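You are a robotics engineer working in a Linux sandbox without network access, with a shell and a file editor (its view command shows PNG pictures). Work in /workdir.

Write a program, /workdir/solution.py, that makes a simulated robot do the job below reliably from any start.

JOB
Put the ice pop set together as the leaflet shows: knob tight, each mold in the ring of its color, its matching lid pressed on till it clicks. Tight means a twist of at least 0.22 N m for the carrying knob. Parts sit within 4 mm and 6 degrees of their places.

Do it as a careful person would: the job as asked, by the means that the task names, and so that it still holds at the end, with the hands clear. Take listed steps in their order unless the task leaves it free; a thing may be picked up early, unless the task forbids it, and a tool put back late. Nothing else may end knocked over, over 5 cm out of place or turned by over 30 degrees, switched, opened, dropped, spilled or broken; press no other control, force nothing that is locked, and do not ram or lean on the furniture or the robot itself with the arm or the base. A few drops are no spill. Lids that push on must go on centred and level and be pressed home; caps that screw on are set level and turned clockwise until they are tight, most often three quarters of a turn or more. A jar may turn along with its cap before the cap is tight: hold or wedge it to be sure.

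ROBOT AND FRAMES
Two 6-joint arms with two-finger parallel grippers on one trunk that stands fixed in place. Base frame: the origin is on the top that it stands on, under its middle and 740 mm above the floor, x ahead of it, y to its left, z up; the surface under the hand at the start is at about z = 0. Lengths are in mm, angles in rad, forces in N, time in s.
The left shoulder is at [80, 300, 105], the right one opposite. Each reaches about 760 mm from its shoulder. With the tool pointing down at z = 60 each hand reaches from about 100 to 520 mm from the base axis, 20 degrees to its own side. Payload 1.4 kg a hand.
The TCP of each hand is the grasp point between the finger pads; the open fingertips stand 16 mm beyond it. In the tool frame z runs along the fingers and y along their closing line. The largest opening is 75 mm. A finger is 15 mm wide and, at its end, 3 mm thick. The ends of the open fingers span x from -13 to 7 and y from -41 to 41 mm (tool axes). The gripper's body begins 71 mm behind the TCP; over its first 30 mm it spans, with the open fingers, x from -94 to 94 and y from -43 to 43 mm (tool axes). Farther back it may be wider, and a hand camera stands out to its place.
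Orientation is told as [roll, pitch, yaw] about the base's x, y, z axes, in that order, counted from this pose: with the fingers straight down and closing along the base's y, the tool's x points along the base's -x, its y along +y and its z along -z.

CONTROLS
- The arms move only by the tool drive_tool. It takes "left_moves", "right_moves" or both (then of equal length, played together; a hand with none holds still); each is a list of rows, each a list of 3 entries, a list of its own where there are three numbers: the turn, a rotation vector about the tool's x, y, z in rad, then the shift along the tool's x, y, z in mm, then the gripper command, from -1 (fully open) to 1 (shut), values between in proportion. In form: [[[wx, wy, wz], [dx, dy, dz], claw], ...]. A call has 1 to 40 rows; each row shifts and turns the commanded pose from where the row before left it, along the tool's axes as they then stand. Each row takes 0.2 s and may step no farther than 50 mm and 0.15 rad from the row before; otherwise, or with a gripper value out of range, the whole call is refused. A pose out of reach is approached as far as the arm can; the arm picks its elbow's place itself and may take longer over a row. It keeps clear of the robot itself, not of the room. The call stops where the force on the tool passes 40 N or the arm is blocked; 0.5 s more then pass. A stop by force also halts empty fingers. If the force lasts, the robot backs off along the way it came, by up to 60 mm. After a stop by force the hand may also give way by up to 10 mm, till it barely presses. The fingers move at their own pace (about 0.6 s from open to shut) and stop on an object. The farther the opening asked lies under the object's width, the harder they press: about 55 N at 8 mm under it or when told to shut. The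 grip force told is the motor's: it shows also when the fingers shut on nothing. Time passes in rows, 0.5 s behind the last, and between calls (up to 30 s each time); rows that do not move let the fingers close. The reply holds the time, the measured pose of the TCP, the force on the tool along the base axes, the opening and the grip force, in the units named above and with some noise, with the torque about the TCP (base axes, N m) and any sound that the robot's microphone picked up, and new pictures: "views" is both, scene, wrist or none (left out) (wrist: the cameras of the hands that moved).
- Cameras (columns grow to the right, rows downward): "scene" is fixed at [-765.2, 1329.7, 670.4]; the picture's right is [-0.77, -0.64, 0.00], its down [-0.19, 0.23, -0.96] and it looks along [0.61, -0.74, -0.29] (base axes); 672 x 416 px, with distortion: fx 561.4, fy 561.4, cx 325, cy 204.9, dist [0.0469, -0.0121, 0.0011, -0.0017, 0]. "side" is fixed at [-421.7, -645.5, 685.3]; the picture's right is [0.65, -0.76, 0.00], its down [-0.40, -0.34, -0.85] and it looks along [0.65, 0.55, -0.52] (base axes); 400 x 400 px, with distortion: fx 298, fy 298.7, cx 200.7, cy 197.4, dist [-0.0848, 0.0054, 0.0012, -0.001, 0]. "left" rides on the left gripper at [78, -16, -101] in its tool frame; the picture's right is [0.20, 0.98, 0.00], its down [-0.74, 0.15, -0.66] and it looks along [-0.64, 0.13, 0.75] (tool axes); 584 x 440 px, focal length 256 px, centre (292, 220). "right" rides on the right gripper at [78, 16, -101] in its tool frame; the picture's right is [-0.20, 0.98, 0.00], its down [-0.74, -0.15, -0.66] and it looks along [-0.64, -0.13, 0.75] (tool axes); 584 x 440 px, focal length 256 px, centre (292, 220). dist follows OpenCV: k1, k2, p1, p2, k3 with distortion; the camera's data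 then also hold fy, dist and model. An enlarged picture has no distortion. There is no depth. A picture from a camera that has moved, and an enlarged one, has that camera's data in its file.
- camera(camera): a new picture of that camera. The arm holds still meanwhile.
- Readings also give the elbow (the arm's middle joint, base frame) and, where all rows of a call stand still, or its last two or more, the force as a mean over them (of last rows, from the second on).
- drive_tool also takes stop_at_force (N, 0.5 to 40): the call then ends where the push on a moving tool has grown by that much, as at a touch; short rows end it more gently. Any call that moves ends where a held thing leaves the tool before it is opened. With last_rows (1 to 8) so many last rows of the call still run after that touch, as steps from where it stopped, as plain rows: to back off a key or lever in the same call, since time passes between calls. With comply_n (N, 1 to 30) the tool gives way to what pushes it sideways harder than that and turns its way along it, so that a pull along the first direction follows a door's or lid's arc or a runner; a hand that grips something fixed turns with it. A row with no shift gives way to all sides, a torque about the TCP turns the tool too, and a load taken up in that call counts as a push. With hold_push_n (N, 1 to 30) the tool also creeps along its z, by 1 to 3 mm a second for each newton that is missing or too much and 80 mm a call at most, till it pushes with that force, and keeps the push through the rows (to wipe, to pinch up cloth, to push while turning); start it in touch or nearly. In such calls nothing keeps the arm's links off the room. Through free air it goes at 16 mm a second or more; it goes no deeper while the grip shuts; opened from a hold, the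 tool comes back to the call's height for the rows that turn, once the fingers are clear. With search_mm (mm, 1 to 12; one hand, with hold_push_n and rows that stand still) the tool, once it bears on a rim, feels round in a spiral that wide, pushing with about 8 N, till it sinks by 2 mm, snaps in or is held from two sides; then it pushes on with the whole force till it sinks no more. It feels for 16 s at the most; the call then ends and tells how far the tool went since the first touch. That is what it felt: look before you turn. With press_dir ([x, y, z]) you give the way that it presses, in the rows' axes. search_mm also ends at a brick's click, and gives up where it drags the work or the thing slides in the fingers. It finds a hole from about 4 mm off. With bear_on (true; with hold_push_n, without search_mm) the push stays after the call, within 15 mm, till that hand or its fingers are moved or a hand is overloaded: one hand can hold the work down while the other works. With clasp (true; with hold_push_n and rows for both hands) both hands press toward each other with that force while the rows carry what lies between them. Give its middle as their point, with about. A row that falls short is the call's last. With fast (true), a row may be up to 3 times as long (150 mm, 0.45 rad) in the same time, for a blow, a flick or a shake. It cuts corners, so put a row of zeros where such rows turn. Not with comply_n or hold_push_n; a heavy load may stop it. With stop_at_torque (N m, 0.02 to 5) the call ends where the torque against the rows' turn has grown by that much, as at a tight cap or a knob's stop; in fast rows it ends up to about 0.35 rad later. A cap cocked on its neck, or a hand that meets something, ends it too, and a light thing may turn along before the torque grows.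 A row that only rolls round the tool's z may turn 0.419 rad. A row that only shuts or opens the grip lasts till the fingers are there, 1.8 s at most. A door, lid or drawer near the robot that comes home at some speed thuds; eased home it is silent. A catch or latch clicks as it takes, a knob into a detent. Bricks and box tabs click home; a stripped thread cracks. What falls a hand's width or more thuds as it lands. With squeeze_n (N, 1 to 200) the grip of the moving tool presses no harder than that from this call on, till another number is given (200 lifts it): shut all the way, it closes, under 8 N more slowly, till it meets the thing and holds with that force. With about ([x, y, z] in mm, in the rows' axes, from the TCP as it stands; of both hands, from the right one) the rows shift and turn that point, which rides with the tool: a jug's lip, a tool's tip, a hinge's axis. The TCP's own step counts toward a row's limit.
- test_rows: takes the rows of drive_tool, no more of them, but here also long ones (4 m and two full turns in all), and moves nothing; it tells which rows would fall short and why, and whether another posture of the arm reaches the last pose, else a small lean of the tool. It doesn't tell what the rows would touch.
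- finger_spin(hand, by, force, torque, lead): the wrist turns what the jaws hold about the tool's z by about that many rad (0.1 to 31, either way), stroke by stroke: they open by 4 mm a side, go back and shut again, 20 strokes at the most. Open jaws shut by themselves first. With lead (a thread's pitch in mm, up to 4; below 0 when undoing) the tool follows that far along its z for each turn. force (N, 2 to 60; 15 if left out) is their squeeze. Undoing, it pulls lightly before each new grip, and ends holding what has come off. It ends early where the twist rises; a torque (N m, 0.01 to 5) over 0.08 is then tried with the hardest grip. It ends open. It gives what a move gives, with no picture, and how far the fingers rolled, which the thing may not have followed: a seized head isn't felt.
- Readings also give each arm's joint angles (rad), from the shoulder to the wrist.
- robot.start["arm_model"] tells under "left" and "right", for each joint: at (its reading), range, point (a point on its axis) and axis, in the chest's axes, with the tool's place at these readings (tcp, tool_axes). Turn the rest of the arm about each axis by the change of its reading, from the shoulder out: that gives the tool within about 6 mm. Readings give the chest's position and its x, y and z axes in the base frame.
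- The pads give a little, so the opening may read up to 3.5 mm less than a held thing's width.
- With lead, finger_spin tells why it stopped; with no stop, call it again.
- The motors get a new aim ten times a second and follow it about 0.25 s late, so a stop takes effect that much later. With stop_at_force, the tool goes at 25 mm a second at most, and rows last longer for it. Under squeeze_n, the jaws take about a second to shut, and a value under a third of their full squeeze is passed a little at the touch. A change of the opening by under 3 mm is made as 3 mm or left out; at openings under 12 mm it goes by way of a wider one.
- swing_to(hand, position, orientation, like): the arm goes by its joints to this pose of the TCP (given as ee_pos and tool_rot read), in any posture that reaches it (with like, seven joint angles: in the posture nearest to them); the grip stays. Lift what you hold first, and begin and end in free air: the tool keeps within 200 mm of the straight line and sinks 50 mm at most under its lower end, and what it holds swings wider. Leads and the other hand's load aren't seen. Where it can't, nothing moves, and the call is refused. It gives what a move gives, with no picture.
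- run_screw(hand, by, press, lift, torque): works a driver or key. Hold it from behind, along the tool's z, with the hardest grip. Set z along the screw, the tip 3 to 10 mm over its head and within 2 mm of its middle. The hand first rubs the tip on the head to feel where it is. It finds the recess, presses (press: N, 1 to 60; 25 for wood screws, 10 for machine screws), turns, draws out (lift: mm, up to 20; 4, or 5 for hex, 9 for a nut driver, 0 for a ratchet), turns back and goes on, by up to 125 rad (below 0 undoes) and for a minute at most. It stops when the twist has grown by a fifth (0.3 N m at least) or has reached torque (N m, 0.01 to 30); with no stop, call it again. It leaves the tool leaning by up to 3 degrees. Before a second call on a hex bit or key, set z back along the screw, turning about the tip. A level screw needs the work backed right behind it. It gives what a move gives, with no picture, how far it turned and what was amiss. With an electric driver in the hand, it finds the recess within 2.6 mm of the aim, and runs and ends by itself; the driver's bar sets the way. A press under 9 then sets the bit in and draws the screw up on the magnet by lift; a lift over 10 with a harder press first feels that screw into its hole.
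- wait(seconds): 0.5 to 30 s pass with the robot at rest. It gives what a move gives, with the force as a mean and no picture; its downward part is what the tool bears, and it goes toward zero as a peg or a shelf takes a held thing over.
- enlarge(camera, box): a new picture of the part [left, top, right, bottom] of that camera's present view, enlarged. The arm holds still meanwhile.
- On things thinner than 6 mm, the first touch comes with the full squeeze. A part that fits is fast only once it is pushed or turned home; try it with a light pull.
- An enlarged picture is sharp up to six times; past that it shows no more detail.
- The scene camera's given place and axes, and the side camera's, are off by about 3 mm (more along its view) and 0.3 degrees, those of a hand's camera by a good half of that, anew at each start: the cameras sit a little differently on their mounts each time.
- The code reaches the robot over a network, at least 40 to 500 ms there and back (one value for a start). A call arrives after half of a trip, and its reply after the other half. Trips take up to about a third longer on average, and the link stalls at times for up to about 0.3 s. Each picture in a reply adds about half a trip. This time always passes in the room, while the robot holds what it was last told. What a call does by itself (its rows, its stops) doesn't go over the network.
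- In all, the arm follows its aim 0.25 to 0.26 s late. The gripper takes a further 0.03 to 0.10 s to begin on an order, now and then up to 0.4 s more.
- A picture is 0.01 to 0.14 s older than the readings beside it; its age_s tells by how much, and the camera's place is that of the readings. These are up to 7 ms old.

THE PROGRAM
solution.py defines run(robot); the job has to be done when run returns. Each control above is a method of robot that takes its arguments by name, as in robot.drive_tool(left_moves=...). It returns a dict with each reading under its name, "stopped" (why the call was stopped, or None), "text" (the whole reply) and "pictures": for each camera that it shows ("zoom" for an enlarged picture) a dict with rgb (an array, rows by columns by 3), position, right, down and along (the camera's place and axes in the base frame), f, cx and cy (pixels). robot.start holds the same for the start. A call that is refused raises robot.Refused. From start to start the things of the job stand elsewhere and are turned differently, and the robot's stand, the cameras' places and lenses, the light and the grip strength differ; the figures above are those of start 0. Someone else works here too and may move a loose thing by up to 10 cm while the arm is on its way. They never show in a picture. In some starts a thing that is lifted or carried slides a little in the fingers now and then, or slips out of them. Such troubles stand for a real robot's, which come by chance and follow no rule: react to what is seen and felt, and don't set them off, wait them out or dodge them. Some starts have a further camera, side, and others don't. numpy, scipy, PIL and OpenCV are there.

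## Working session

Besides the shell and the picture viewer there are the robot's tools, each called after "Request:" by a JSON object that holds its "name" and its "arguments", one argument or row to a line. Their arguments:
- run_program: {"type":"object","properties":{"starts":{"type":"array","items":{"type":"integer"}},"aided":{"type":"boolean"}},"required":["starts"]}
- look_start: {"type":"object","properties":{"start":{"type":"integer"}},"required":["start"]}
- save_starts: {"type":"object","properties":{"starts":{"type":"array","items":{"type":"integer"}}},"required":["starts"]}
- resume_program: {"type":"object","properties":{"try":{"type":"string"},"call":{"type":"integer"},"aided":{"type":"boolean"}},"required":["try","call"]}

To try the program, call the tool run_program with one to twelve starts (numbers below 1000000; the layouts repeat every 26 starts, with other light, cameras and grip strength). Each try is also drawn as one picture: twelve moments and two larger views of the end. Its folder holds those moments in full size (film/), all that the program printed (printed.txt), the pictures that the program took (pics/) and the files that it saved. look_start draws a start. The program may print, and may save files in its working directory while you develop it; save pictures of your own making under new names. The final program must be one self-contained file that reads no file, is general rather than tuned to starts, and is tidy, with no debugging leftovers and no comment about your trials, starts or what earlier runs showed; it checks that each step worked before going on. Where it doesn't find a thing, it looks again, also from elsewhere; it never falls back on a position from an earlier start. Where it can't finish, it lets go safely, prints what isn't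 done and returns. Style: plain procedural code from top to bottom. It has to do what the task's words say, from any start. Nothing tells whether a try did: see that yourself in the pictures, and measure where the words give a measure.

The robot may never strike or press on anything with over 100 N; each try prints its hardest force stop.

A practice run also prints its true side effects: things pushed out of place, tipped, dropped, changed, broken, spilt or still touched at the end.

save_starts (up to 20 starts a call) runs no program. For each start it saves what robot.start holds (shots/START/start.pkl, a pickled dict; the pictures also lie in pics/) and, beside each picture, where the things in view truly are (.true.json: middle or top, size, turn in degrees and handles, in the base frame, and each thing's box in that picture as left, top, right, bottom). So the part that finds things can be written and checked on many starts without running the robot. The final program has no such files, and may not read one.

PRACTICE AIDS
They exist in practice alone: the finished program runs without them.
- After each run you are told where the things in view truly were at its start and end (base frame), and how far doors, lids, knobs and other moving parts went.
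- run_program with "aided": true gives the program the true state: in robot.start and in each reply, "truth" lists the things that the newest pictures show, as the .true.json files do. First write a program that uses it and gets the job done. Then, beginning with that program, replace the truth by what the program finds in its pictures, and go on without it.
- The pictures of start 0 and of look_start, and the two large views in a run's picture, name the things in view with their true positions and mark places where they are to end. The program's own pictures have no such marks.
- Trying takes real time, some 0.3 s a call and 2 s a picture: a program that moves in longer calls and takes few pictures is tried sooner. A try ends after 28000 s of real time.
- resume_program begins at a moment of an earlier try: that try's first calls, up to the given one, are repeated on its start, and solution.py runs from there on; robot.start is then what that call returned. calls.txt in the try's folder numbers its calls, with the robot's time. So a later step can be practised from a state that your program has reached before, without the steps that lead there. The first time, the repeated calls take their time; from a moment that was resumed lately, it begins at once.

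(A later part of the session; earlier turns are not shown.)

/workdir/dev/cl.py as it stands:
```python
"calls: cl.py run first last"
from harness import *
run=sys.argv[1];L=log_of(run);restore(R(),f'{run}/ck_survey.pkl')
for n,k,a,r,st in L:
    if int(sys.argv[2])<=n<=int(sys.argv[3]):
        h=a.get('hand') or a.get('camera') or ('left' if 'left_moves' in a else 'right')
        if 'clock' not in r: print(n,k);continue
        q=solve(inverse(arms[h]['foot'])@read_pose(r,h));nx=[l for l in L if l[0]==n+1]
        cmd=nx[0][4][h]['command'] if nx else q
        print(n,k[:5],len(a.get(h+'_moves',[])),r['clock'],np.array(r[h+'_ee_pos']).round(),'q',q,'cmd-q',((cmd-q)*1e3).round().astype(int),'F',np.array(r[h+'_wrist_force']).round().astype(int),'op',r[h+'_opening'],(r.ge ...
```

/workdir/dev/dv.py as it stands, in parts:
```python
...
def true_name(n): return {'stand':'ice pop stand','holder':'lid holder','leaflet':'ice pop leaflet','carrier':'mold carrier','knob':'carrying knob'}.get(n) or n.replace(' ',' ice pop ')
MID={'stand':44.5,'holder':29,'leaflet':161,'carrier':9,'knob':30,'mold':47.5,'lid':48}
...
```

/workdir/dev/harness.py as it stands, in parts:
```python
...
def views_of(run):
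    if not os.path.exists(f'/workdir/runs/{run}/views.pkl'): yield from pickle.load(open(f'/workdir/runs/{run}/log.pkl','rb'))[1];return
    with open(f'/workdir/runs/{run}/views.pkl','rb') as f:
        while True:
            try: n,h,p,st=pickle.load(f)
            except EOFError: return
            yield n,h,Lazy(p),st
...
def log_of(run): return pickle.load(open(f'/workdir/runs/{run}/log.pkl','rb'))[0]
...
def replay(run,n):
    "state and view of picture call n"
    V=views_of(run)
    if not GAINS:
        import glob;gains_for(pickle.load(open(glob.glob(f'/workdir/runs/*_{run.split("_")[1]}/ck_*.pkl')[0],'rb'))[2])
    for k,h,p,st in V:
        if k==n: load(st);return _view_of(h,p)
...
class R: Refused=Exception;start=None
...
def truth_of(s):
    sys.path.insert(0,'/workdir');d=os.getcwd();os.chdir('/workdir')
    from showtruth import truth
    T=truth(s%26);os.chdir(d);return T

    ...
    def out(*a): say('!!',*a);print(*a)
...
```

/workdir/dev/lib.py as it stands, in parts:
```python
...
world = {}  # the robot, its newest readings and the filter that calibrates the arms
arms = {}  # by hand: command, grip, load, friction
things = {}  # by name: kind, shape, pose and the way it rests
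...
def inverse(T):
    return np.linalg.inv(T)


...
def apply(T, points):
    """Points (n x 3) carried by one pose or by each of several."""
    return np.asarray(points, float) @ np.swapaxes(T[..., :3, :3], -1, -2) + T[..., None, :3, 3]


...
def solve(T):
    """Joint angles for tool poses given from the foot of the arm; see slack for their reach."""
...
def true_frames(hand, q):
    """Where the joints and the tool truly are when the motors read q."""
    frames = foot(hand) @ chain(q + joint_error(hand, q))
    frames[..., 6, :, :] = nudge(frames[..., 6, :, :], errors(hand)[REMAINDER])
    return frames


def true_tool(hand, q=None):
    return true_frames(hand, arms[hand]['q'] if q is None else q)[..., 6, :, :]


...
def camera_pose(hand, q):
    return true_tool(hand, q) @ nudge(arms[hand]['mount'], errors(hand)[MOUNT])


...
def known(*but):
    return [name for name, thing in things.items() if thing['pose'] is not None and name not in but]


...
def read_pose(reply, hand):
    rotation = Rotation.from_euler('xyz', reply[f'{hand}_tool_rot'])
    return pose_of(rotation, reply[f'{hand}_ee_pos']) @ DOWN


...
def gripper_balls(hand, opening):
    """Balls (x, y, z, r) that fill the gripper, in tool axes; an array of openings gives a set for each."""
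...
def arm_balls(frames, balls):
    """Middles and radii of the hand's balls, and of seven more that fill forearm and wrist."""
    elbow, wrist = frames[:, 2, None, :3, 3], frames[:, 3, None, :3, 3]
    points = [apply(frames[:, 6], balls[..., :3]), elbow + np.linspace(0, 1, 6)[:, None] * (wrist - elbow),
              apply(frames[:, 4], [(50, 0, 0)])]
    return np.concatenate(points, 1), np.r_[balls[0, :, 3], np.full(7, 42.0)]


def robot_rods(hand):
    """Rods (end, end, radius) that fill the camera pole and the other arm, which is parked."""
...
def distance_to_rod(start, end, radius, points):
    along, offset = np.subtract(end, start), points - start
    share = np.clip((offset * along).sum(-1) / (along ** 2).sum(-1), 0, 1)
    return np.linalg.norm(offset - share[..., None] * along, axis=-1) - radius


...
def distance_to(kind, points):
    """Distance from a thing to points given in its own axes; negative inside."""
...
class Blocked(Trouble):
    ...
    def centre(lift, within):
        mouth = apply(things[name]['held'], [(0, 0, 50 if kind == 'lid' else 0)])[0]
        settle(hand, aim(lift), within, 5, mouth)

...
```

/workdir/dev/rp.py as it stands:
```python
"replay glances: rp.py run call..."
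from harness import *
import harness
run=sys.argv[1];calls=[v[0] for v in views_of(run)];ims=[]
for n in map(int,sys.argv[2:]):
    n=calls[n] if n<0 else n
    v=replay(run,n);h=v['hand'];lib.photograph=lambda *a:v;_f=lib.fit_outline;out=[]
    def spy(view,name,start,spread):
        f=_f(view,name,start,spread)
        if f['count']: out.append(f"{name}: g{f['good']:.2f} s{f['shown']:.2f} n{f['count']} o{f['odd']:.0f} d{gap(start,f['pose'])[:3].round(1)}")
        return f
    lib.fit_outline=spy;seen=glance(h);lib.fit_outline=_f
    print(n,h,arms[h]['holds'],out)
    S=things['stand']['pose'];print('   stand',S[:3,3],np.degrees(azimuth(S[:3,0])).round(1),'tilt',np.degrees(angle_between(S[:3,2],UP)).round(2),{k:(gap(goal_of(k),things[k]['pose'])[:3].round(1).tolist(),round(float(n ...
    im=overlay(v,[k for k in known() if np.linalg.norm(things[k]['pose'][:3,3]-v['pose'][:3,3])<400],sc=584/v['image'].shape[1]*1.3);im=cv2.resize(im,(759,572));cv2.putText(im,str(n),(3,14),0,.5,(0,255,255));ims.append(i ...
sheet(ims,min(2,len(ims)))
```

View /workdir/v/m.png

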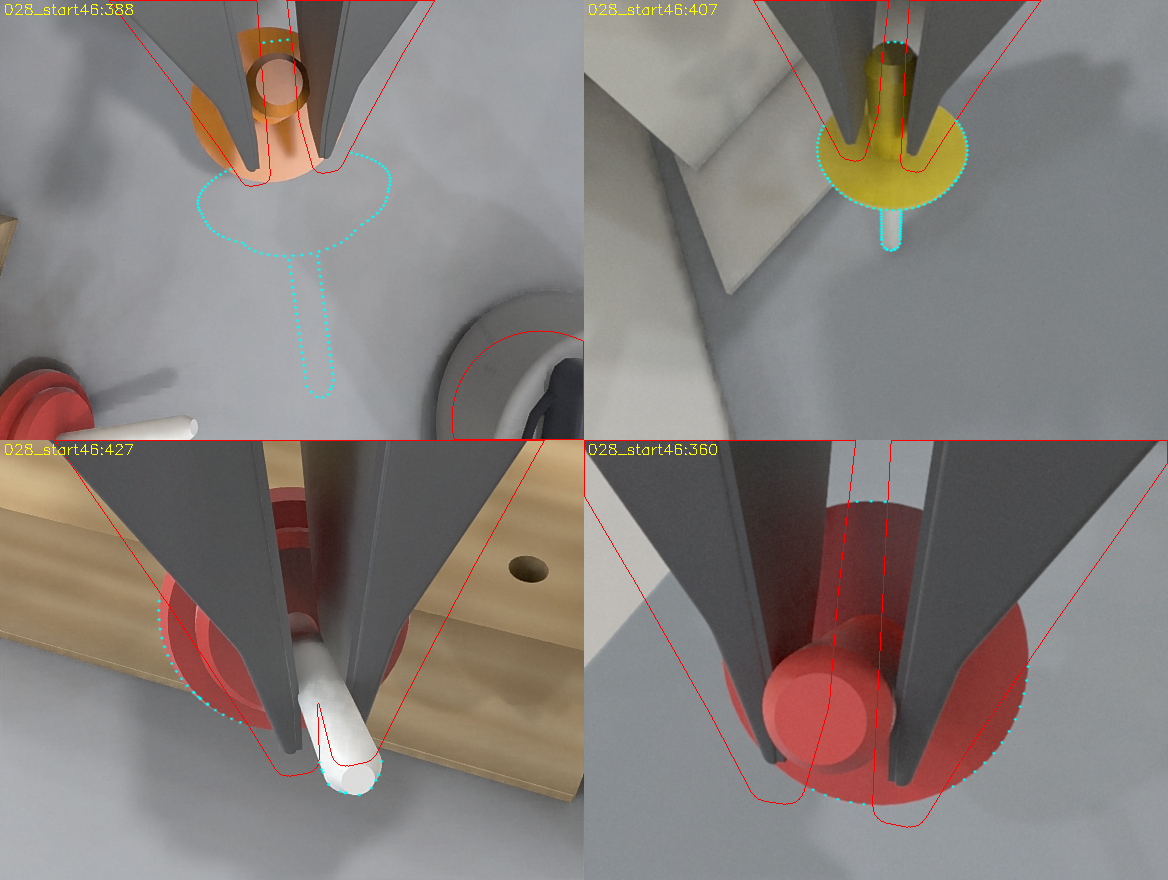

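```bash
cd /workdir/dev && export OMP_NUM_THREADS=1 && python rp.py 028_start46 362 367 369 497 | cut -c1-600
```

```text
362 left red lid ['red lid: g1.00 s0.25 n15 o0 d[-0.2 -0.3  0. ]', 'red lid: g0.80 s0.25 n12 o0 d[ 2.   3.5 -1.7]', 'red lid: g0.94 s0.27 n15 o3 d[ -7.5 -13.9  -1.9]', 'red lid: g1.00 s0.28 n16 o4 d[10.2 17.7 -9.3]', 'carrier: g0.86 s0.32 n96 o2 d[-1.1  2.4  1. ]', 'knob: g0.88 s0.74 n23 o1 d[ 0.1 -0.4 -0. ]', 'orange mold: g0.69 s0.84 n18 o1 d[ 0.3 -0.1  0.6]', 'yellow mold: g1.00 s0.70 n21 o1 d[0.4 0.1 0.5]', 'green mold: g0.65 s0.68 n28 o1 d[ 0.3 -0.1  0.1]', 'blue mold: g0.44 s0.78 n14 o0 d[ 0.1  0.  -0.3]', 'purple mold: g0.21 s0.68 n4 o0 d[ 0.2 -0.2 -0.1]', 'holder: g0.96 s0.32 n51 o1 d[
   stand [ 334.79 -156.37    0.47] 90.0 tilt 0.04 {'carrier': ([-0.0, -0.1, 0.1], 0.1), 'knob': ([0.2, 0.2, -0.5], 0.3), 'red mold': ([-1.5, 0.3, -0.6], 0.2), 'orange mold': ([-0.8, -0.3, -1.2], 0.1), 'yellow mold': ([1.2, -0.7, -1.2], 0.2), 'green mold': ([-0.7, -0.1, -0.7], 0.2), 'blue mold': ([0.8, -0.0, -0.2], 0.1), 'purple mold': ([0.0, 0.4, 0.0], 0.1), 'red lid': ([-6.5, -17.0, 65.2], 16.3)}
367 left red lid ['red lid: g1.00 s0.26 n15 o0 d[-0.4 -0.1 -0. ]', 'red lid: g1.00 s0.26 n15 o0 d[-0.9 -0.1 -0.3]', 'red lid: g0.88 s0.28 n14 o0 d[-1.6 -1.3  2.2]', 'red lid: g0.80 s0.25 n12 o0 d[ 0.   1.  -1.2]', 'red lid: g0.80 s0.26 n12 o1 d[ 3.1  7.9 -2.1]', 'red lid: g1.00 s0.27 n19 o3 d[ 7.1 14.8 -4.1]', 'stand: g0.70 s0.06 n16 o2 d[1.7 1.  0. ]', 'carrier: g0.63 s0.45 n100 o3 d[ 2.2  1.4 -0.2]', 'knob: g0.89 s0.82 n34 o4 d[ 2.4  1.5 -0.5]', 'orange mold: g0.88 s0.89 n28 o0 d[-0.   0.1  0.5]', 'yellow mold: g1.00 s0.72 n26 o1 d[0.3 0.2 0.7]', 'green mold: g0.53 s0.54 n21 o0 d[0.  0.  0.1
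   stand [ 336.18 -156.24    0.49] 90.1 tilt 0.04 {'carrier': ([-0.0, -0.1, 0.1], 0.1), 'knob': ([0.2, 0.2, -0.5], 0.3), 'red mold': ([-1.5, 0.3, -0.6], 0.2), 'orange mold': ([-0.9, -0.3, -1.2], 0.1), 'yellow mold': ([1.2, -0.7, -1.1], 0.2), 'green mold': ([-0.7, -0.1, -0.7], 0.2), 'blue mold': ([1.0, -0.0, -0.3], 0.1), 'purple mold': ([0.1, 0.4, 0.0], 0.1), 'red lid': ([-12.9, -18.9, 8.3], 20.8)}
369 left red lid ['red lid: g0.89 s0.26 n16 o0 d[-0.2 -0.1  0.1]', 'carrier: g0.74 s0.38 n97 o1 d[-0.8  0.8 -0.3]', 'knob: g1.13 s0.83 n33 o1 d[ 0.1 -0.1 -0.2]', 'orange mold: g0.87 s0.77 n20 o1 d[0.3 0.  0.3]', 'yellow mold: g0.96 s0.74 n22 o1 d[0.3 0.1 0.4]', 'green mold: g0.73 s0.73 n16 o1 d[ 0.3 -0.2  0.2]', 'blue mold: g0.45 s0.73 n10 o1 d[ 0.4 -0.2 -0.3]', 'purple mold: g0.12 s0.77 n3 o0 d[-0.2  0.3  0.1]']
   stand [ 335.85 -155.64    0.5 ] 90.0 tilt 0.03 {'carrier': ([-0.0, -0.1, 0.1], 0.1), 'knob': ([0.2, 0.2, -0.5], 0.3), 'red mold': ([-1.5, 0.3, -0.6], 0.2), 'orange mold': ([-0.9, -0.3, -1.1], 0.1), 'yellow mold': ([1.2, -0.7, -1.1], 0.2), 'green mold': ([-0.6, -0.2, -0.7], 0.2), 'blue mold': ([1.0, -0.1, -0.3], 0.1), 'purple mold': ([0.1, 0.4, 0.0], 0.1), 'red lid': ([-10.0, -20.6, 67.7], 20.8)}
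497 left yellow lid ['yellow lid: g0.76 s0.73 n90 o0 d[-0.1  0.4  0.2]', 'yellow lid: g0.81 s0.73 n95 o0 d[-0.4  0.8  0.3]', 'yellow lid: g0.11 s0.80 n30 o0 d[ 1.4 -3.4  1.9]', 'yellow lid: g0.80 s0.73 n94 o5 d[-0.4  0.8 -8.7]', 'yellow lid: g0.62 s0.77 n79 o3 d[-2.  -0.7 -0.2]', 'yellow lid: g0.82 s0.72 n92 o5 d[-3.9 16.6 -3.2]', 'yellow lid: g0.06 s0.82 n18 o0 d[ 0.7 -1.8  0.2]', 'yellow lid: g0.58 s0.76 n76 o5 d[  2.5 -18.5  -6.7]', 'yellow lid: g0.36 s0.69 n47 o3 d[ 0.4 11.1 -5.8]', 'knob: g0.75 s0.29 n22 o4 d[ 0.6 -4.2  1.6]', 'yellow mold: g0.27 s0.34 n10 o2 d[1.4 2.7 0.2]', 'green mold:
   stand [ 335.94 -160.28    0.55] 89.9 tilt 0.04 {'carrier': ([-0.1, -0.1, 0.2], 0.1), 'knob': ([0.1, 0.2, -0.5], 0.3), 'red mold': ([-1.5, 0.3, -0.6], 0.3), 'orange mold': ([-1.0, -0.2, -1.1], 0.1), 'yellow mold': ([1.2, -0.5, -1.0], 0.2), 'green mold': ([-0.8, -0.1, -0.8], 0.2), 'blue mold': ([1.0, -0.0, -0.3], 0.1), 'purple mold': ([0.2, 0.7, -0.2], 0.1), 'orange lid': ([-0.3, 0.5, -1.0], 0.6), 'yellow lid': ([-4.2, 4.2, 61.5], 0.6)}
```

View /workdir/v/m.png

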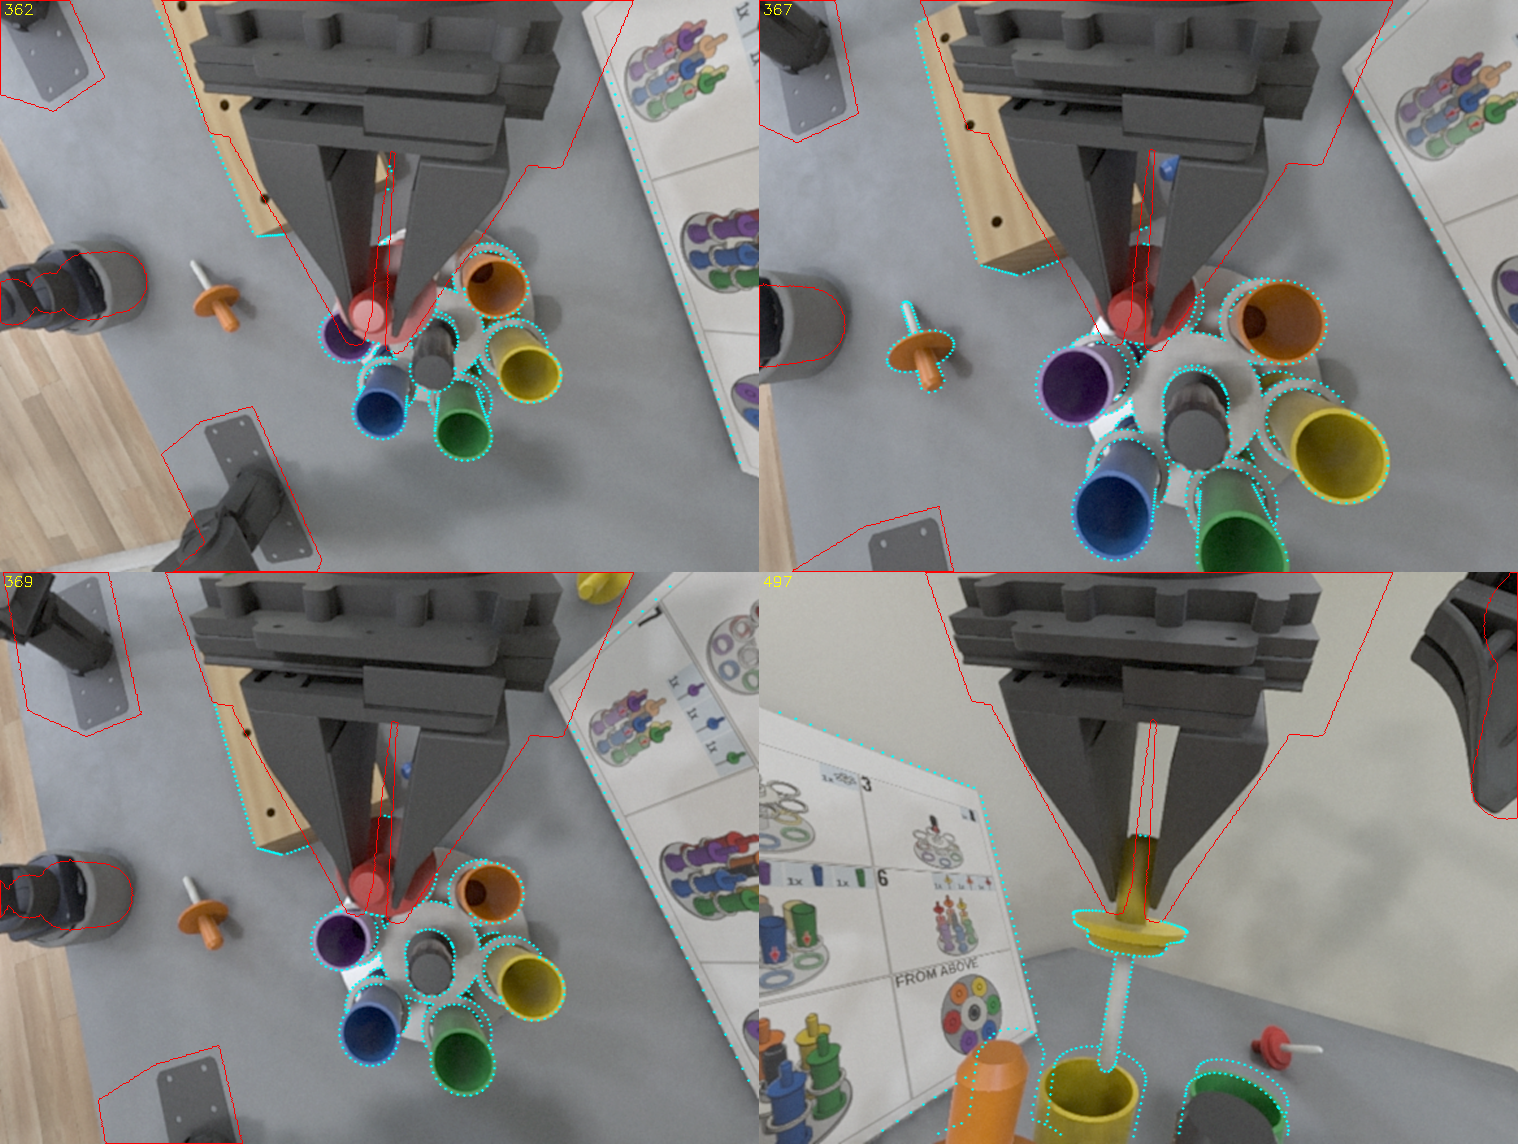

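```bash
cd /workdir/dev && export OMP_NUM_THREADS=1 && awk '$1>=395 && $1<=470' ../runs/028_start40/log.txt | cut -c1-200; python cl.py 028_start40 428 440 | cut -c1-250; echo; grep -n -B6 -A6 "force on\|passed\|40 N" ../runs/028_start45/log.txt | cut -c1-200 | head -60
```

```text
 396    724      glance True True [1.14 1.58 0.  ] 
 399    728    round orange lid right lean 15
 407    738    # drive_tool  ['heard: snap']
 412    744      glance True True [ 1.36 -0.43  0.01] 
 412    744    force [12.2, 18.8, 22.2, 25.4]
 412    744 == checkpoint orange_lid
 412    744 yellow lid [ 178. -278.   18.] tilt 71 v8 right lean 75 w 15.5 via [143.  86.  18.] tilt 71
 421    765    held False 14.6 [-1.61  0.07 -0.61  0.01 -0.01 -0.  ]
 424    778      glance: no yellow lid [141.  88.  88.] tilt 72 v9
 430    786 yellow lid [141.  84.  15.] tilt 72 v2 right lean 30 w 15.5 
 435    800    # drive_tool stopped in row 4 (right hand): the force on the tool passed its limit at 40 N (the readings are from after the []
 435    800 !! the right arm was stopped: stopped in row 4 (right hand): the force on the tool passed its limit at 40 N (the readings are from after the stop); the commanded pose is now the measured o
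 436    801 yellow lid [139.  84.  15.] tilt 72 v3 right lean 38 w 15.5 
 445    820    held True 13.8 [ 1.5   0.02 -1.68 -0.    0.01 -0.01]
 448    833      glance True True [ 1.96 66.26  0.  ] 
 451    837      glance True True [ 0.56 13.29  0.17] 
 455    844      glance True True [0.72 2.66 0.  ] 
 459    848      glance True True [0.67 1.93 0.01] 
 461    856      glance True True [0.62 1.95 0.01] 
 465    862    round yellow lid right lean 15
428 drive 1 784.3 [160.  81.  46.] q [ 1.45  0.53  1.48  1.11 -0.09  1.18] cmd-q [ 1  0 -1 -1  0  1] F [ 0  0 -1] op 35.6   []
429 drive 6 786.2 [161.  77. 110.] q [ 1.45  0.51  1.26  1.36 -0.09  1.18] cmd-q [ -3 -16  -8   3   0   4] F [-1  0 -2] op 35.6   []
430 camera
431 drive 40 795.8 [177.  76. 154.] q [ 0.9   0.3   1.63  1.06  0.71 -1.42] cmd-q [ 547  188 -383  303 -802 2608] F [-1  0 -1] op 51.5   []
432 drive 3 797.1 [156.  72. 101.] q [ 0.94  0.42  1.69  1.07  0.72 -1.43] cmd-q [ 6 14  9 -2  1 -6] F [0 0 1] op 51.5   []
433 camera
434 drive 3 798.7 [153.  72.  95.] q [ 0.95  0.43  1.71  1.04  0.72 -1.43] cmd-q [  7 -17   5  -9 -11  -8] F [2 1 0] op 36.9   []
435 drive 7 800.1 [154.  73.  85.] q [ 0.95  0.43  1.74  0.99  0.71 -1.43] cmd-q [0 0 0 0 0 0] F [1 0 1] op 36.9 stopped in row 4 (right hand): the force on the tool passed   []
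436 swing 0 801.0 [154.  73.  85.] q [ 0.95  0.43  1.74  0.99  0.71 -1.43] cmd-q [ 1  0  0 -1  0 -1] F [0 0 1] op 36.9   []
437 drive 40 810.3 [164.  76. 104.] q [1.17 0.32 1.56 1.1  0.56 1.4 ] cmd-q [ -220   113   182  -113   150 -2835] F [0 0 0] op 52.0   []
438 drive 1 811.2 [161.  76. 101.] q [1.17 0.33 1.56 1.11 0.57 1.42] cmd-q [ 5 11  6  7 11  7] F [0 0 0] op 52.0   []
439 camera
440 drive 3 812.8 [160.  79.  96.] q [1.18 0.33 1.57 1.08 0.57 1.43] cmd-q [ 5  8 -1  2  8  4] F [1 0 0] op 36.9   []

29-  97    232 knob [ 102. -431.   16.] tilt 94 v2 right lean 90 w 60.0 via [185. -10.  16.] tilt 94
30- 105    253    held True 59.5 [ 0.57  0.43 -1.59  0.   -0.   -0.  ]
31- 108    265    lose orange lid [138. 156.  18.] tilt 71 v2
32- 114    276    lose blue lid [377. 108.  18.] tilt 71 v6
33- 114    276 knob [183. -13.  60.] tilt 91 v2 left lean 52 w 27.4 
34- 118    289    lose orange lid [144. 158.  18.] tilt 71 v2
35: 124    300    # drive_tool stopped in row 1 (left hand): the force on the tool passed its limit at 40 N (the readings are from after the  []
36- 126    302    held True 27.0 [-4.13  0.24  7.89 -0.01 -0.03  0.03]
37- 129    310      glance True True [ 3.03 34.15  0.01] 0.03
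38- 136    318      glance True True [ 4.64 16.23  0.01] 0.0
39- 143    326      glance True True [1.07 6.56 0.01] 0.03
40- 147    330      glance True True [0.6  6.56 0.01] -0.02
41- 151    339      glance True True [0.46 6.76 0.01] -0.01
```

```bash
cd /workdir/dev && export OMP_NUM_THREADS=1 && grep -h -B7 -A3 "!!" ../runs/028_start41/log.txt ../runs/028_start47/log.txt ../runs/028_start30/log.txt | cut -c1-170 | grep -v checkpoint | head -150
```

```text
 180    364      glance True True [0.35 5.58 0.01] -0.05
 188    383      glance True True [0.31 6.08 0.01] -0.03
 197    402      glance True True [0.59 6.63 0.02] 0.0
 206    421      glance False True [0.64 6.64 0.02] -0.03
 210    429    # drive_tool stopped in row 19 (right hand): the torque grew by the amount asked; the commanded pose is now the measured on []
 214    435      glance True True [2.37 3.65 0.02] -0.04
 230    450      glance True True [1.21 2.56 0.02] 0.02
 230    450 !! the knob is not tight
 233    456    study knob right [ 306. -179.  104.] tilt 0 v2
 235    459      glance True True [ 0.29 -0.74  0.01] 0.01
 238    463    round knob right lean 15
--
 657   1169      glance True True [1.81 0.61 0.01] 
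 661   1179      glance True True [0.69 1.24 0.  ] 
 664   1184    round purple lid right lean 15
 671   1192    # drive_tool  ['heard: snap']
 676   1197      glance True True [1.16 0.09 0.01] 
 676   1197    force [9.7, 14.0, 19.3, 22.0]
 679   1204 !! the set is put together
 679   1204 cpu 87 s, rss 267 MB, real 4093 s
--
 225    415      glance True True [ 3.3  69.45  0.01] 
 228    419      glance True True [ 2.74 13.53  0.  ] 
 232    424      glance True True [1.23 1.17 0.2 ] 
 234    426      glance True True [2.08 8.94 0.09] 
 241    434      glance True True [3.95 1.   0.14] 
 243    436      glance True True [2.89 8.36 0.05] 
 246    440      glance True True [2.28 1.62 0.21] 
 246    440 !! the red mold does not go onto its place
 256    456 orange mold [ 140. -213.   48.] tilt 0 v5 left lean 38 w 39 
 265    468    held True 38.0 [ 2.51  0.73  1.78 -0.04 -0.02  0.02]
 267    476      glance True True [ 1.91 65.18  0.01] 
--
 616   1030    # drive_tool  ['heard: snap']
 621   1035      glance True True [ 0.93 -0.56  0.01] 
 621   1035    force [6.7, 10.5, 15.2, 19.3]
 621   1035 purple lid [204.  81.  18.] tilt 71 v12 left lean 53 w 15.5 
 629   1049    held True 14.4 [ 0.34  1.19 -1.66 -0.02 -0.01  0.01]
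 630   1052    # drive_tool stopped in row 9 (left hand): the held thing left the tool; the commanded pose is now the measured one []
 630   1052 !! the left arm was stopped: stopped in row 9 (left hand): the held thing left the tool; the commanded pose is now the measured one
 631   1053    lose purple lid [164.  23. 177.] tilt 31 v13
 633   1056    study purple lid left [192.  -7.  25.] tilt 116 v1
 636   1064    study purple lid right [191.  -6.  26.] tilt 116 v2
--
 676   1142      glance True True [0.88 0.94 0.01] 
 678   1145      glance True True [0.43 1.31 0.01] 
 681   1149    round purple lid left lean 15
 688   1157    # drive_tool  ['heard: snap']
 693   1162      glance True True [0.25 0.86 0.  ] 
 693   1162    force [10.3, 13.2, 18.0, 21.0]
 696   1168 !! the set is put together
 696   1168 cpu 93 s, rss 210 MB, real 4158 s
--
 253    464      glance True True [ 1.68 68.41  0.01] 
 256    468      glance True True [ 1.22 10.2   0.02] 
 261    474      glance True True [ 1.3  -0.32  0.  ] 
 265    478      glance True True [0.21 1.67 0.02] 
 265    478 yellow mold [110. 159.  48.] tilt 0 v4 right lean 45 w 39 
 267    484      glance: no yellow mold [110. 159.  48.] tilt 0 v4
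 267    484 !! the yellow mold is not where it was
 271    502    study yellow mold left [110. 160.  48.] tilt 0 v2
 271    502 yellow mold [110. 160.  48.] tilt 0 v2 right lean 53 w 39 
 280    522    held True 38.6 [-4.93 -0.16 -1.87  0.01  0.   -0.01]
--
 327    602      glance True True [ 0.22 16.44  0.  ] 
 330    605      glance True True [ 3.19 -0.33  0.  ] 
 334    609      glance True True [1.94 0.32 0.03] 
 334    609 purple mold [ 480. -535.   47.] tilt 1 v7 right lean 38 w 39 
 346    634    held True 38.0 [-2.98  0.43 -0.88 -0.01 -0.01  0.  ]
 347    637    # drive_tool stopped in row 7 (right hand): the held thing left the tool; the commanded pose is now the measured one ['heard: thud']
 347    637 !! the right arm was stopped: stopped in row 7 (right hand): the held thing left the tool; the commanded pose is now the measured one
 348    637    lose purple mold [ 530. -442.  225.] tilt 16 v8
 350    642    study purple mold right [ 529. -489.   47.] tilt 0 v1
 352    649    study purple mold right [ 529. -488.   47.] tilt 0 v2
 352    649 purple mold [ 529. -488.   47.] tilt 0 v2 right lean 53 w 39 
 360    662    held True 37.8 [-1.34  0.98 -0.99 -0.01 -0.03  0.01]
 362    668      glance True True [ 2.66 64.59  0.01] 
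 365    672      glance True True [ 1.47 12.51  0.01] 
 372    680      glance True True [ 1.55 -0.47  0.01] 
 376    684      glance True True [2.2  0.36 0.01] 
 376    684 !! no hand can well take the red lid
 376    684 orange lid [420.  50.  18.] tilt 71 v13 left lean 53 w 15.5 
 386    706    held True 14.6 [ 1.12  0.83  0.74  0.01  0.   -0.01]
 388    714      glance True True [ 3.33 66.58  0.  ] 
--
 447    792      glance True True [0.5  0.27 0.01] 
 450    797    round yellow lid right lean 15
 456    803    # drive_tool  ['heard: snap']
 461    808      glance True True [ 0.26 -0.68  0.01] 
 461    808    force [10.1, 11.9, 16.8, 20.6]
 465    818      glance: no red lid [374. 143.  18.] tilt 71 v3
 465    818 !! the red lid is not where it was
 468    823    study red lid left [375. 144.  18.] tilt 71 v2
 476    837    lose red lid [405.  68.  18.] tilt 71 v3
 478    840    study red lid left [389. 117.  18.] tilt 71 v1
--
 505    893    round red lid right lean 15
 511    899    # drive_tool  ['heard: snap']
 516    904      glance True True [ 1.39 -0.47  0.01] 
 516    904    force [5.9, 12.4, 17.4, 20.4]
 516    904 green lid [107.  15.  18.] tilt 71 v5 right lean 53 w 15.5 
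 523    919    held False 14.2 [ 0.55  0.02 -0.37  0.    0.   -0.  ]
 523    919 !! the green lid is not seen in the fingers
 525    922    # drive_tool stopped in row 5 (right hand): the held thing left the tool; the commanded pose is now the measured one []
 525    922 !! the right arm was stopped: stopped in row 5 (right hand): the held thing left the tool; the commanded pose is now the measured one; drawing back
 526    923    lose green lid [116.  17.  97.] tilt 67 v6
 526    923 blue lid [321. 271.  18.] tilt 71 v7 left lean 68 w 15.5 via [364. 297.  18.] tilt 71
 535    951    held True 14.6 [ 0.86  0.64 -2.24  0.02 -0.01 -0.04]
--
 677   1199      glance True True [ 1.01 -0.66  0.  ] 
 679   1206      glance True True [0.38 2.03 0.01] 
 683   1211    round green lid right lean 15
 691   1220    # drive_tool  ['heard: snap']
 696   1225      glance True True [0.53 0.52 0.01] 
 696   1225    force [13.5, 17.7, 22.9, 25.3]
 699   1231 !! the set is put together
 699   1231 cpu 93 s, rss 221 MB, real 4161 s
```

```bash
cd /workdir/dev && export OMP_NUM_THREADS=1 && python rp.py 028_start40 433 421 | cut -c1-400; cat > t28.py <<'E'
from harness import *
run='028_start40';L=log_of(run);v=replay(run,433);world['robot']=R()
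for l in L:
    if l[0]==435: print(l[3]['text'][:1500]);r=l[3]
q=solve(inverse(arms['right']['foot'])@read_pose(r,'right'))
balls=gripper_balls('right',np.array([37.]));P,S=arm_balls(true_frames('right',q[None]),balls)
for n in known():
    d=distance_to(things[n]['kind'],apply(inverse(things[n]['pose']),P[0]))-S
    if d.min()<40: print(n,d.min(),P[0][d.argmin()],centre(n))
for rod in robot_rods('right'):
    d=distance_to_rod(*rod,P[0])-S;print(rod,d.min(),P[0][d.argmin()],d.argmin(),len(d))
print(true_tool('right',q), camera_pose('right',q)[:3,3], true_frames('right',q)[:,:3,3])
E
python t28.py; ls ../runs/028_start40 ../runs/028_start40/film
```

```text
433 right None ['yellow lid: g0.95 s1.00 n107 o2 d[-2.3 -0.6 -0.4]']
   stand [ 360.44 -190.6     0.7 ] 95.4 tilt 0.02 {'carrier': ([-0.1, -0.2, 0.2], 0.0), 'knob': ([-0.0, 0.1, -0.5], 0.3), 'red mold': ([-0.8, -0.6, -0.4], 0.1), 'orange mold': ([0.8, 0.4, -1.1], 0.2), 'yellow mold': ([-0.6, 0.5, -0.9], 0.4), 'green mold': ([-1.1, 0.1, -0.8], 0.2), 'blue mold': ([-0.3, 1.5, -0.7], 0.1), 'purple mold': ([-1.1, -0.1, -0.3], 0.1), 'red lid': ([0.7, -0.8, -0.1], 0.3), 
421 right yellow lid ['yellow lid: g0.17 s0.27 n4 o0 d[4.6 1.7 1.8]', 'yellow lid: g0.29 s0.09 n3 o1 d[2.9 1.  0.6]']
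   stand [ 360.41 -190.6     0.69] 95.4 tilt 0.02 {'carrier': ([-0.1, -0.2, 0.2], 0.0), 'knob': ([-0.0, 0.1, -0.5], 0.3), 'red mold': ([-0.8, -0.6, -0.4], 0.1), 'orange mold': ([0.8, 0.4, -1.1], 0.2), 'yellow mold': ([-0.6, 0.5, -0.9], 0.4), 'green mold': ([-1.1, 0.1, -0.8], 0.1), 'blue mold': ([-0.3, 1.5, -0.7], 0.1), 'purple mold': ([-1.1, -0.1, -0.3], 0.1), 'red lid': ([0.7, -0.8, -0.1], 0.3), 
clock: 800.1
left_ee_pos: [222.4, 301.8, 279.3]
left_tool_rot: [0.003, -0.609, -0.01]
left_wrist_force: [-0.7, -1.2, -0.4]
left_wrist_torque: [-0.01, -0.01, 0.0]
left_opening: 0.0
left_finger_force: 19.6
left_joint angles: [-0.016, -0.567, 0.0, 1.618, 1.482, 1.56, -0.021]
left_elbow: [-62.2, 297.9, 327.9]
right_ee_pos: [154.2, 73.2, 85.1]
right_tool_rot: [0.096, 0.708, -0.459]
right_wrist_force: [1.3, 0.4, 0.6]
right_wrist_torque: [-0.01, 0.02, -0.03]
right_opening: 36.9
right_finger_force: 0.0
right_joint angles: [0.946, 0.431, 0.0, 1.738, 0.988, 0.857, 1.435]
right_elbow: [136.1, -194.0, 344.9]
right joints allow a turn about the tool's z of: [0.524, -3.665]
chest position: [0.0, -0.1, 104.7]
chest axes: [[1.0, 0.0, 0.0], [0.0, 1.0, 0.0], [0.0, 0.0, 1.0]]
stops so far: 1, the hardest at 40 N
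stopped in row 4 (right hand): the force on the tool passed its limit at 40 N (the readings are from after the stop); the commanded pose is now the measured one
yellow lid 34.086641973642195 [152.96  52.96  66.66] [141.27  84.07  15.32]
((0, 0, 0), (0, 0, 35), 52) 107.34722091131164 [145.    57.57  74.92] 5 100
((0, 0, 70), (-125, 0, 570), 30) 124.39759823298178 [145.    57.57  74.92] 5 100
(array([ 92.35, 299.44, 104.12]), array([-47.02, 298.56, 328.33]), 48) 171.89364021028067 [165.59  92.3   75.39] 2 100
(array([-47.02, 298.56, 328.33]), array([135.79, 299.29, 502.13]), 45) 256.1934854351803 [183.63  76.87 223.49] 87 100
(array([176.03, 299.55, 440.02]), array([222.28, 302.12, 368.56]), 50) 198.69725699654674 [183.63  76.87 223.49] 87 100
(array([222.28, 302.12, 368.56]), array([229.41, 307.95, 276.84]), 30) 189.53576442573788 [183.63  76.87 223.49] 87 100
(array([222.28, 302.12, 368.56]), array([110.92, 295.63, 319.69]), 25) 202.2724646457898 [183.63  76.87 223.49] 87 100
[[ -0.64   0.51  -0.57 166.98]
 [  0.37   0.86   0.35  67.91]
 [  0.67   0.01  -0.74  82.4 ]
 [  0.     0.     0.     1.  ]] [183.11  76.59 211.99] [[  80.75 -301.06  103.7 ]
 [  92.4  -284.81  103.84]
 [ 153.57 -191.15  342.96]
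 [ 291.83   -1.48  250.56]
 [ 290.14   -6.4   176.74]
 [ 290.14   -6.4   176.74]
 [ 166.98   67.91   82.4 ]]
../runs/028_start40:
calls.txt
ck_blue_lid.pkl
ck_blue_mold.pkl
ck_carrier.pkl
ck_green_lid.pkl
ck_green_mold.pkl
ck_knob.pkl
ck_orange_lid.pkl
ck_orange_mold.pkl
ck_purple_lid.pkl
ck_purple_mold.pkl
ck_red_lid.pkl
ck_red_mold.pkl
ck_survey.pkl
ck_yellow_lid.pkl
ck_yellow_mold.pkl
film
film.png
log.pkl
log.txt
pics
printed.txt
solution.py
views.pkl

../runs/028_start40/film:
00_0s.png
01_40s.png
02_84s.png
03_113s.png
04_169s.png
05_253s.png
06_361s.png
07_504s.png
08_694s.png
09_818s.png
10_956s.png
11_1085s.png
```

View /workdir/v/m.png

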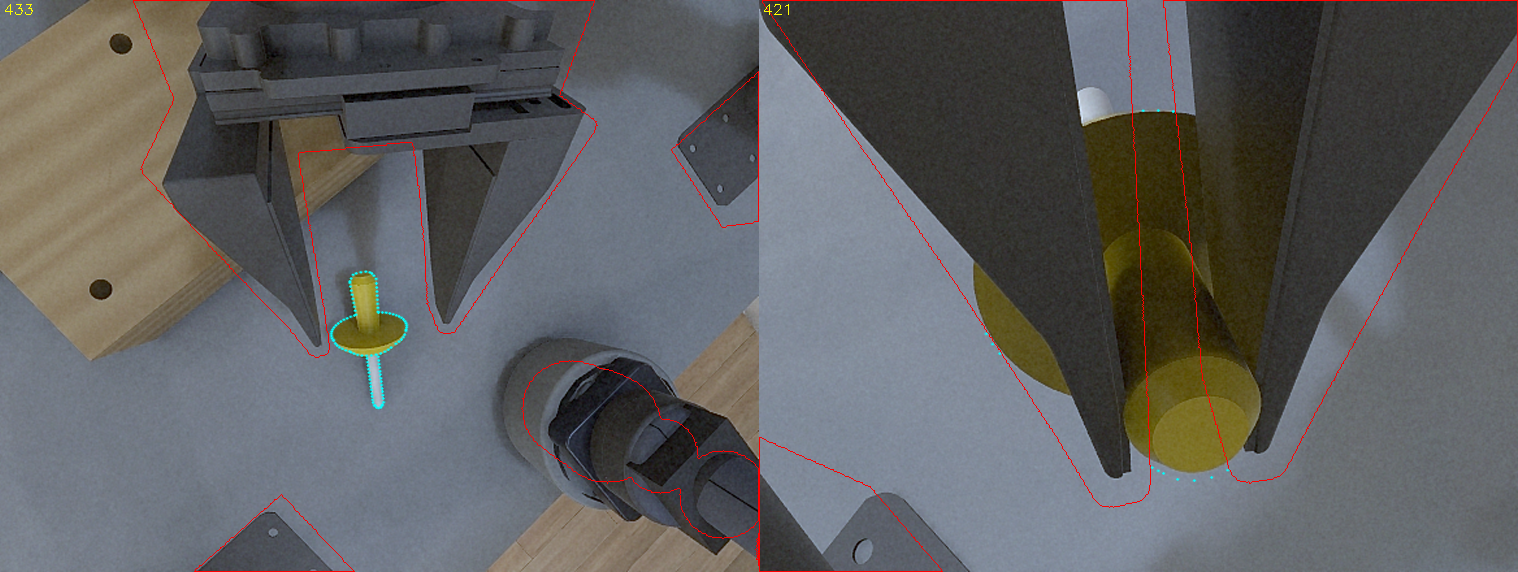

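```bash
cd /workdir/dev && export OMP_NUM_THREADS=1 && cat > t29.py <<'E'
"holder and leaflet through the runs"
from harness import *
import glob
for d in sorted(glob.glob('/workdir/runs/'+sys.argv[1]+'_*')):
    run=d.split('/')[-1];s=int(run.split('start')[1]);T=truth_of(s);out=[]
    for name in ('holder','leaflet'):
        last='x'
        for n,h,p,st in views_of(run):
            if n<30: continue
            w,a,t=pickle.loads(st);P=t[name]['pose']
            c=None if P is None else apply(P,[[0,0,MID[name]]])[0]
            key=None if c is None else bool(np.linalg.norm((c-T[true_name(name)]['centre'])[:2])<25)
            if key!=last: out.append((name,n,key,None if c is None else c.round().tolist(),t[name]['votes']))
            last=key
    print(run,T['lid holder']['centre'],out)
E
python t29.py 028; python t29.py 026
```

```text
Traceback (most recent call last):
  File "/workdir/dev/t29.py", line 12, in <module>
    key=None if c is None else bool(np.linalg.norm((c-T[true_name(name)]['centre'])[:2])<25)
                                                      ~^^^^^^^^^^^^^^^^^
KeyError: 'ice pop leaflet'
Traceback (most recent call last):
  File "/workdir/dev/t29.py", line 12, in <module>
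    key=None if c is None else bool(np.linalg.norm((c-T[true_name(name)]['centre'])[:2])<25)
                                                      ~^^^^^^^^^^^^^^^^^
KeyError: 'ice pop leaflet'
```

```bash
cd /workdir/dev && export OMP_NUM_THREADS=1 && sed -i "s/key=None if c is None else bool(np.linalg.norm((c-T\[true_name(name)\]\['centre'\])\[:2\])<25)/key=None if c is None else true_name(name) not in T or bool(np.linalg.norm((c-T[true_name(name)]['centre'])[:2])<25)/" t29.py && python t29.py 028; python t29.py 026
```

```text
028_start29 [249.0, 6.0, 29.0] [('holder', 31, None, None, 0), ('holder', 34, True, [252.0, 3.0, 29.0], 10), ('leaflet', 31, None, None, 0), ('leaflet', 34, True, [581.0, -217.0, 141.0], 5)]
028_start30 [287.0, 75.0, 29.0] [('holder', 31, None, None, 0), ('holder', 34, True, [284.0, 76.0, 29.0], 14), ('leaflet', 31, None, None, 0), ('leaflet', 34, True, [625.0, -154.0, 143.0], 3)]
028_start34 [287.0, 175.0, 29.0] [('holder', 31, None, None, 0), ('holder', 34, True, [280.0, 168.0, 29.0], 14), ('leaflet', 31, None, None, 0), ('leaflet', 34, True, [615.0, -89.0, 142.0], 7)]
028_start37 [287.0, 375.0, 29.0] [('holder', 31, None, None, 0), ('holder', 34, True, [282.0, 380.0, 29.0], 10), ('leaflet', 31, None, None, 0), ('leaflet', 34, True, [638.0, 144.0, 135.0], 2)]
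028_start40 [287.0, 75.0, 29.0] [('holder', 31, None, None, 0), ('holder', 34, True, [292.0, 82.0, 29.0], 13), ('holder', 216, None, None, 0), ('leaflet', 31, None, None, 0), ('leaflet', 34, True, [637.0, -161.0, 142.0], 4)]
026_start14 [287.0, 75.0, 29.0] [('holder', 31, None, None, 0), ('holder', 34, True, [293.0, 76.0, 29.0], 13), ('leaflet', 31, None, None, 0), ('leaflet', 34, True, [637.0, -168.0, 141.0], 5)]Traceback (most recent call last):
  File "/workdir/dev/t29.py", line 15, in <module>
    print(run,T['lid holder']['centre'],out)
              ~^^^^^^^^^^^^^^
KeyError: 'lid holder'
Traceback (most recent call last):
  File "/workdir/dev/t29.py", line 15, in <module>
    print(run,T['lid holder']['centre'],out)
              ~^^^^^^^^^^^^^^
KeyError: 'lid holder'
```

```bash
cd /workdir/dev && export OMP_NUM_THREADS=1 && sed -i "s/print(run,T\['lid holder'\]\['centre'\],out)/print(run,T.get('lid holder',{}).get('centre'),out)/" t29.py && python t29.py 028 | tail -7; python rp.py 028_start40 214 215 2>&1 | cut -c1-900; grep -n "lose holder" ../runs/02[68]_*/log.txt
```

```text
028_start41 None [('holder', 31, None, None, 0), ('holder', 34, True, [294.0, 75.0, 29.0], 14), ('leaflet', 31, None, None, 0), ('leaflet', 34, True, [633.0, -190.0, 142.0], 6)]
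028_start42 [287.0, 175.0, 29.0] [('holder', 31, None, None, 0), ('holder', 34, True, [291.0, 177.0, 29.0], 13), ('leaflet', 31, None, None, 0), ('leaflet', 34, True, [640.0, -85.0, 142.0], 6)]
028_start43 [302.0, 119.0, 29.0] [('holder', 31, None, None, 0), ('holder', 34, True, [300.0, 124.0, 29.0], 15), ('leaflet', 31, None, None, 0), ('leaflet', 34, True, [627.0, -115.0, 143.0], 3)]
028_start45 None [('holder', 31, None, None, 0), ('holder', 34, True, [205.0, 489.0, 29.0], 3), ('leaflet', 31, None, None, 0), ('leaflet', 34, False, [576.0, -236.0, 140.0], 4)]
028_start46 [287.0, 75.0, 29.0] [('holder', 31, None, None, 0), ('holder', 34, True, [280.0, 78.0, 29.0], 13), ('leaflet', 31, None, None, 0), ('leaflet', 34, True, [619.0, -171.0, 141.0], 7)]
028_start47 [287.0, 375.0, 29.0] [('holder', 31, None, None, 0), ('holder', 34, True, [287.0, 377.0, 30.0], 10), ('leaflet', 31, None, None, 0), ('leaflet', 34, True, [626.0, 131.0, 142.0], 8)]
028_start49 [287.0, 475.0, 29.0] [('holder', 31, None, None, 0), ('holder', 34, True, [285.0, 476.0, 29.0], 6), ('leaflet', 31, None, None, 0), ('leaflet', 34, True, [631.0, 247.0, 142.0], 5)]
Traceback (most recent call last):
  File "/workdir/dev/rp.py", line 7, in <module>
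    v=replay(run,n);h=v['hand'];lib.photograph=lambda *a:v;_f=lib.fit_outline;out=[]
                      ~^^^^^^^^
TypeError: 'NoneType' object is not subscriptable
../runs/028_start40/log.txt:39: 212    422    lose holder [292.  82.  29.] tilt 0 v13
```

```bash
cd /workdir/dev && export OMP_NUM_THREADS=1 && python rp.py 028_start40 212 2>&1 | cut -c1-1500
```

```text
212 right red mold ['red mold: g0.69 s0.27 n24 o1 d[0.4 0.6 0.5]', 'red mold: g0.76 s0.29 n28 o0 d[-0.3  0.1  0.1]', 'red mold: g0.74 s0.30 n28 o5 d[-0.1  1.2  8.6]', 'red mold: g0.77 s0.27 n27 o4 d[-0.1 -0.8 -8.1]', 'red mold: g0.78 s0.27 n28 o3 d[ 6.4 15.1 -2.9]', 'red mold: g0.44 s0.38 n21 o1 d[-4.7 -8.2 -0.9]', 'red mold: g0.44 s0.28 n14 o1 d[ 4.4  7.7 -1.2]', 'red mold: g0.61 s0.23 n19 o4 d[ 7.7 17.5 -6.4]', 'stand: g0.86 s0.12 n37 o1 d[-0.7  1.2 -0.1]', 'carrier: g1.02 s0.47 n164 o1 d[-0.5  1.1 -0.3]', 'knob: g1.07 s0.85 n108 o2 d[0.1 0.  0.1]', 'holder: g0.44 s0.66 n48 o2 d[-1.1  0.1  0.3]', 'holder: g0.11 s0.76 n12 o0 d[-5.5 -1.8  0. ]', 'holder: g0.45 s0.67 n50 o1 d[-6.3  5.8 -0.1]', 'holder: g0.12 s0.87 n16 o2 d[16.7 -2.4  0. ]', 'holder: g0.06 s0.53 n5 o0 d[ 7.7 -1.5 -0. ]', 'blue lid: g0.93 s0.18 n14 o0 d[-0.4  0.3 -0.1]', 'purple lid: g0.93 s0.18 n15 o2 d[-0.4  0.6  0.2]']
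   stand [ 359.11 -189.75    0.79] 94.8 tilt 0.05 {'carrier': ([-0.1, -0.2, -0.0], 0.0), 'knob': ([0.2, 0.1, -0.8], 0.7), 'red mold': ([-1.9, -3.1, -0.6], 4.4)}
```

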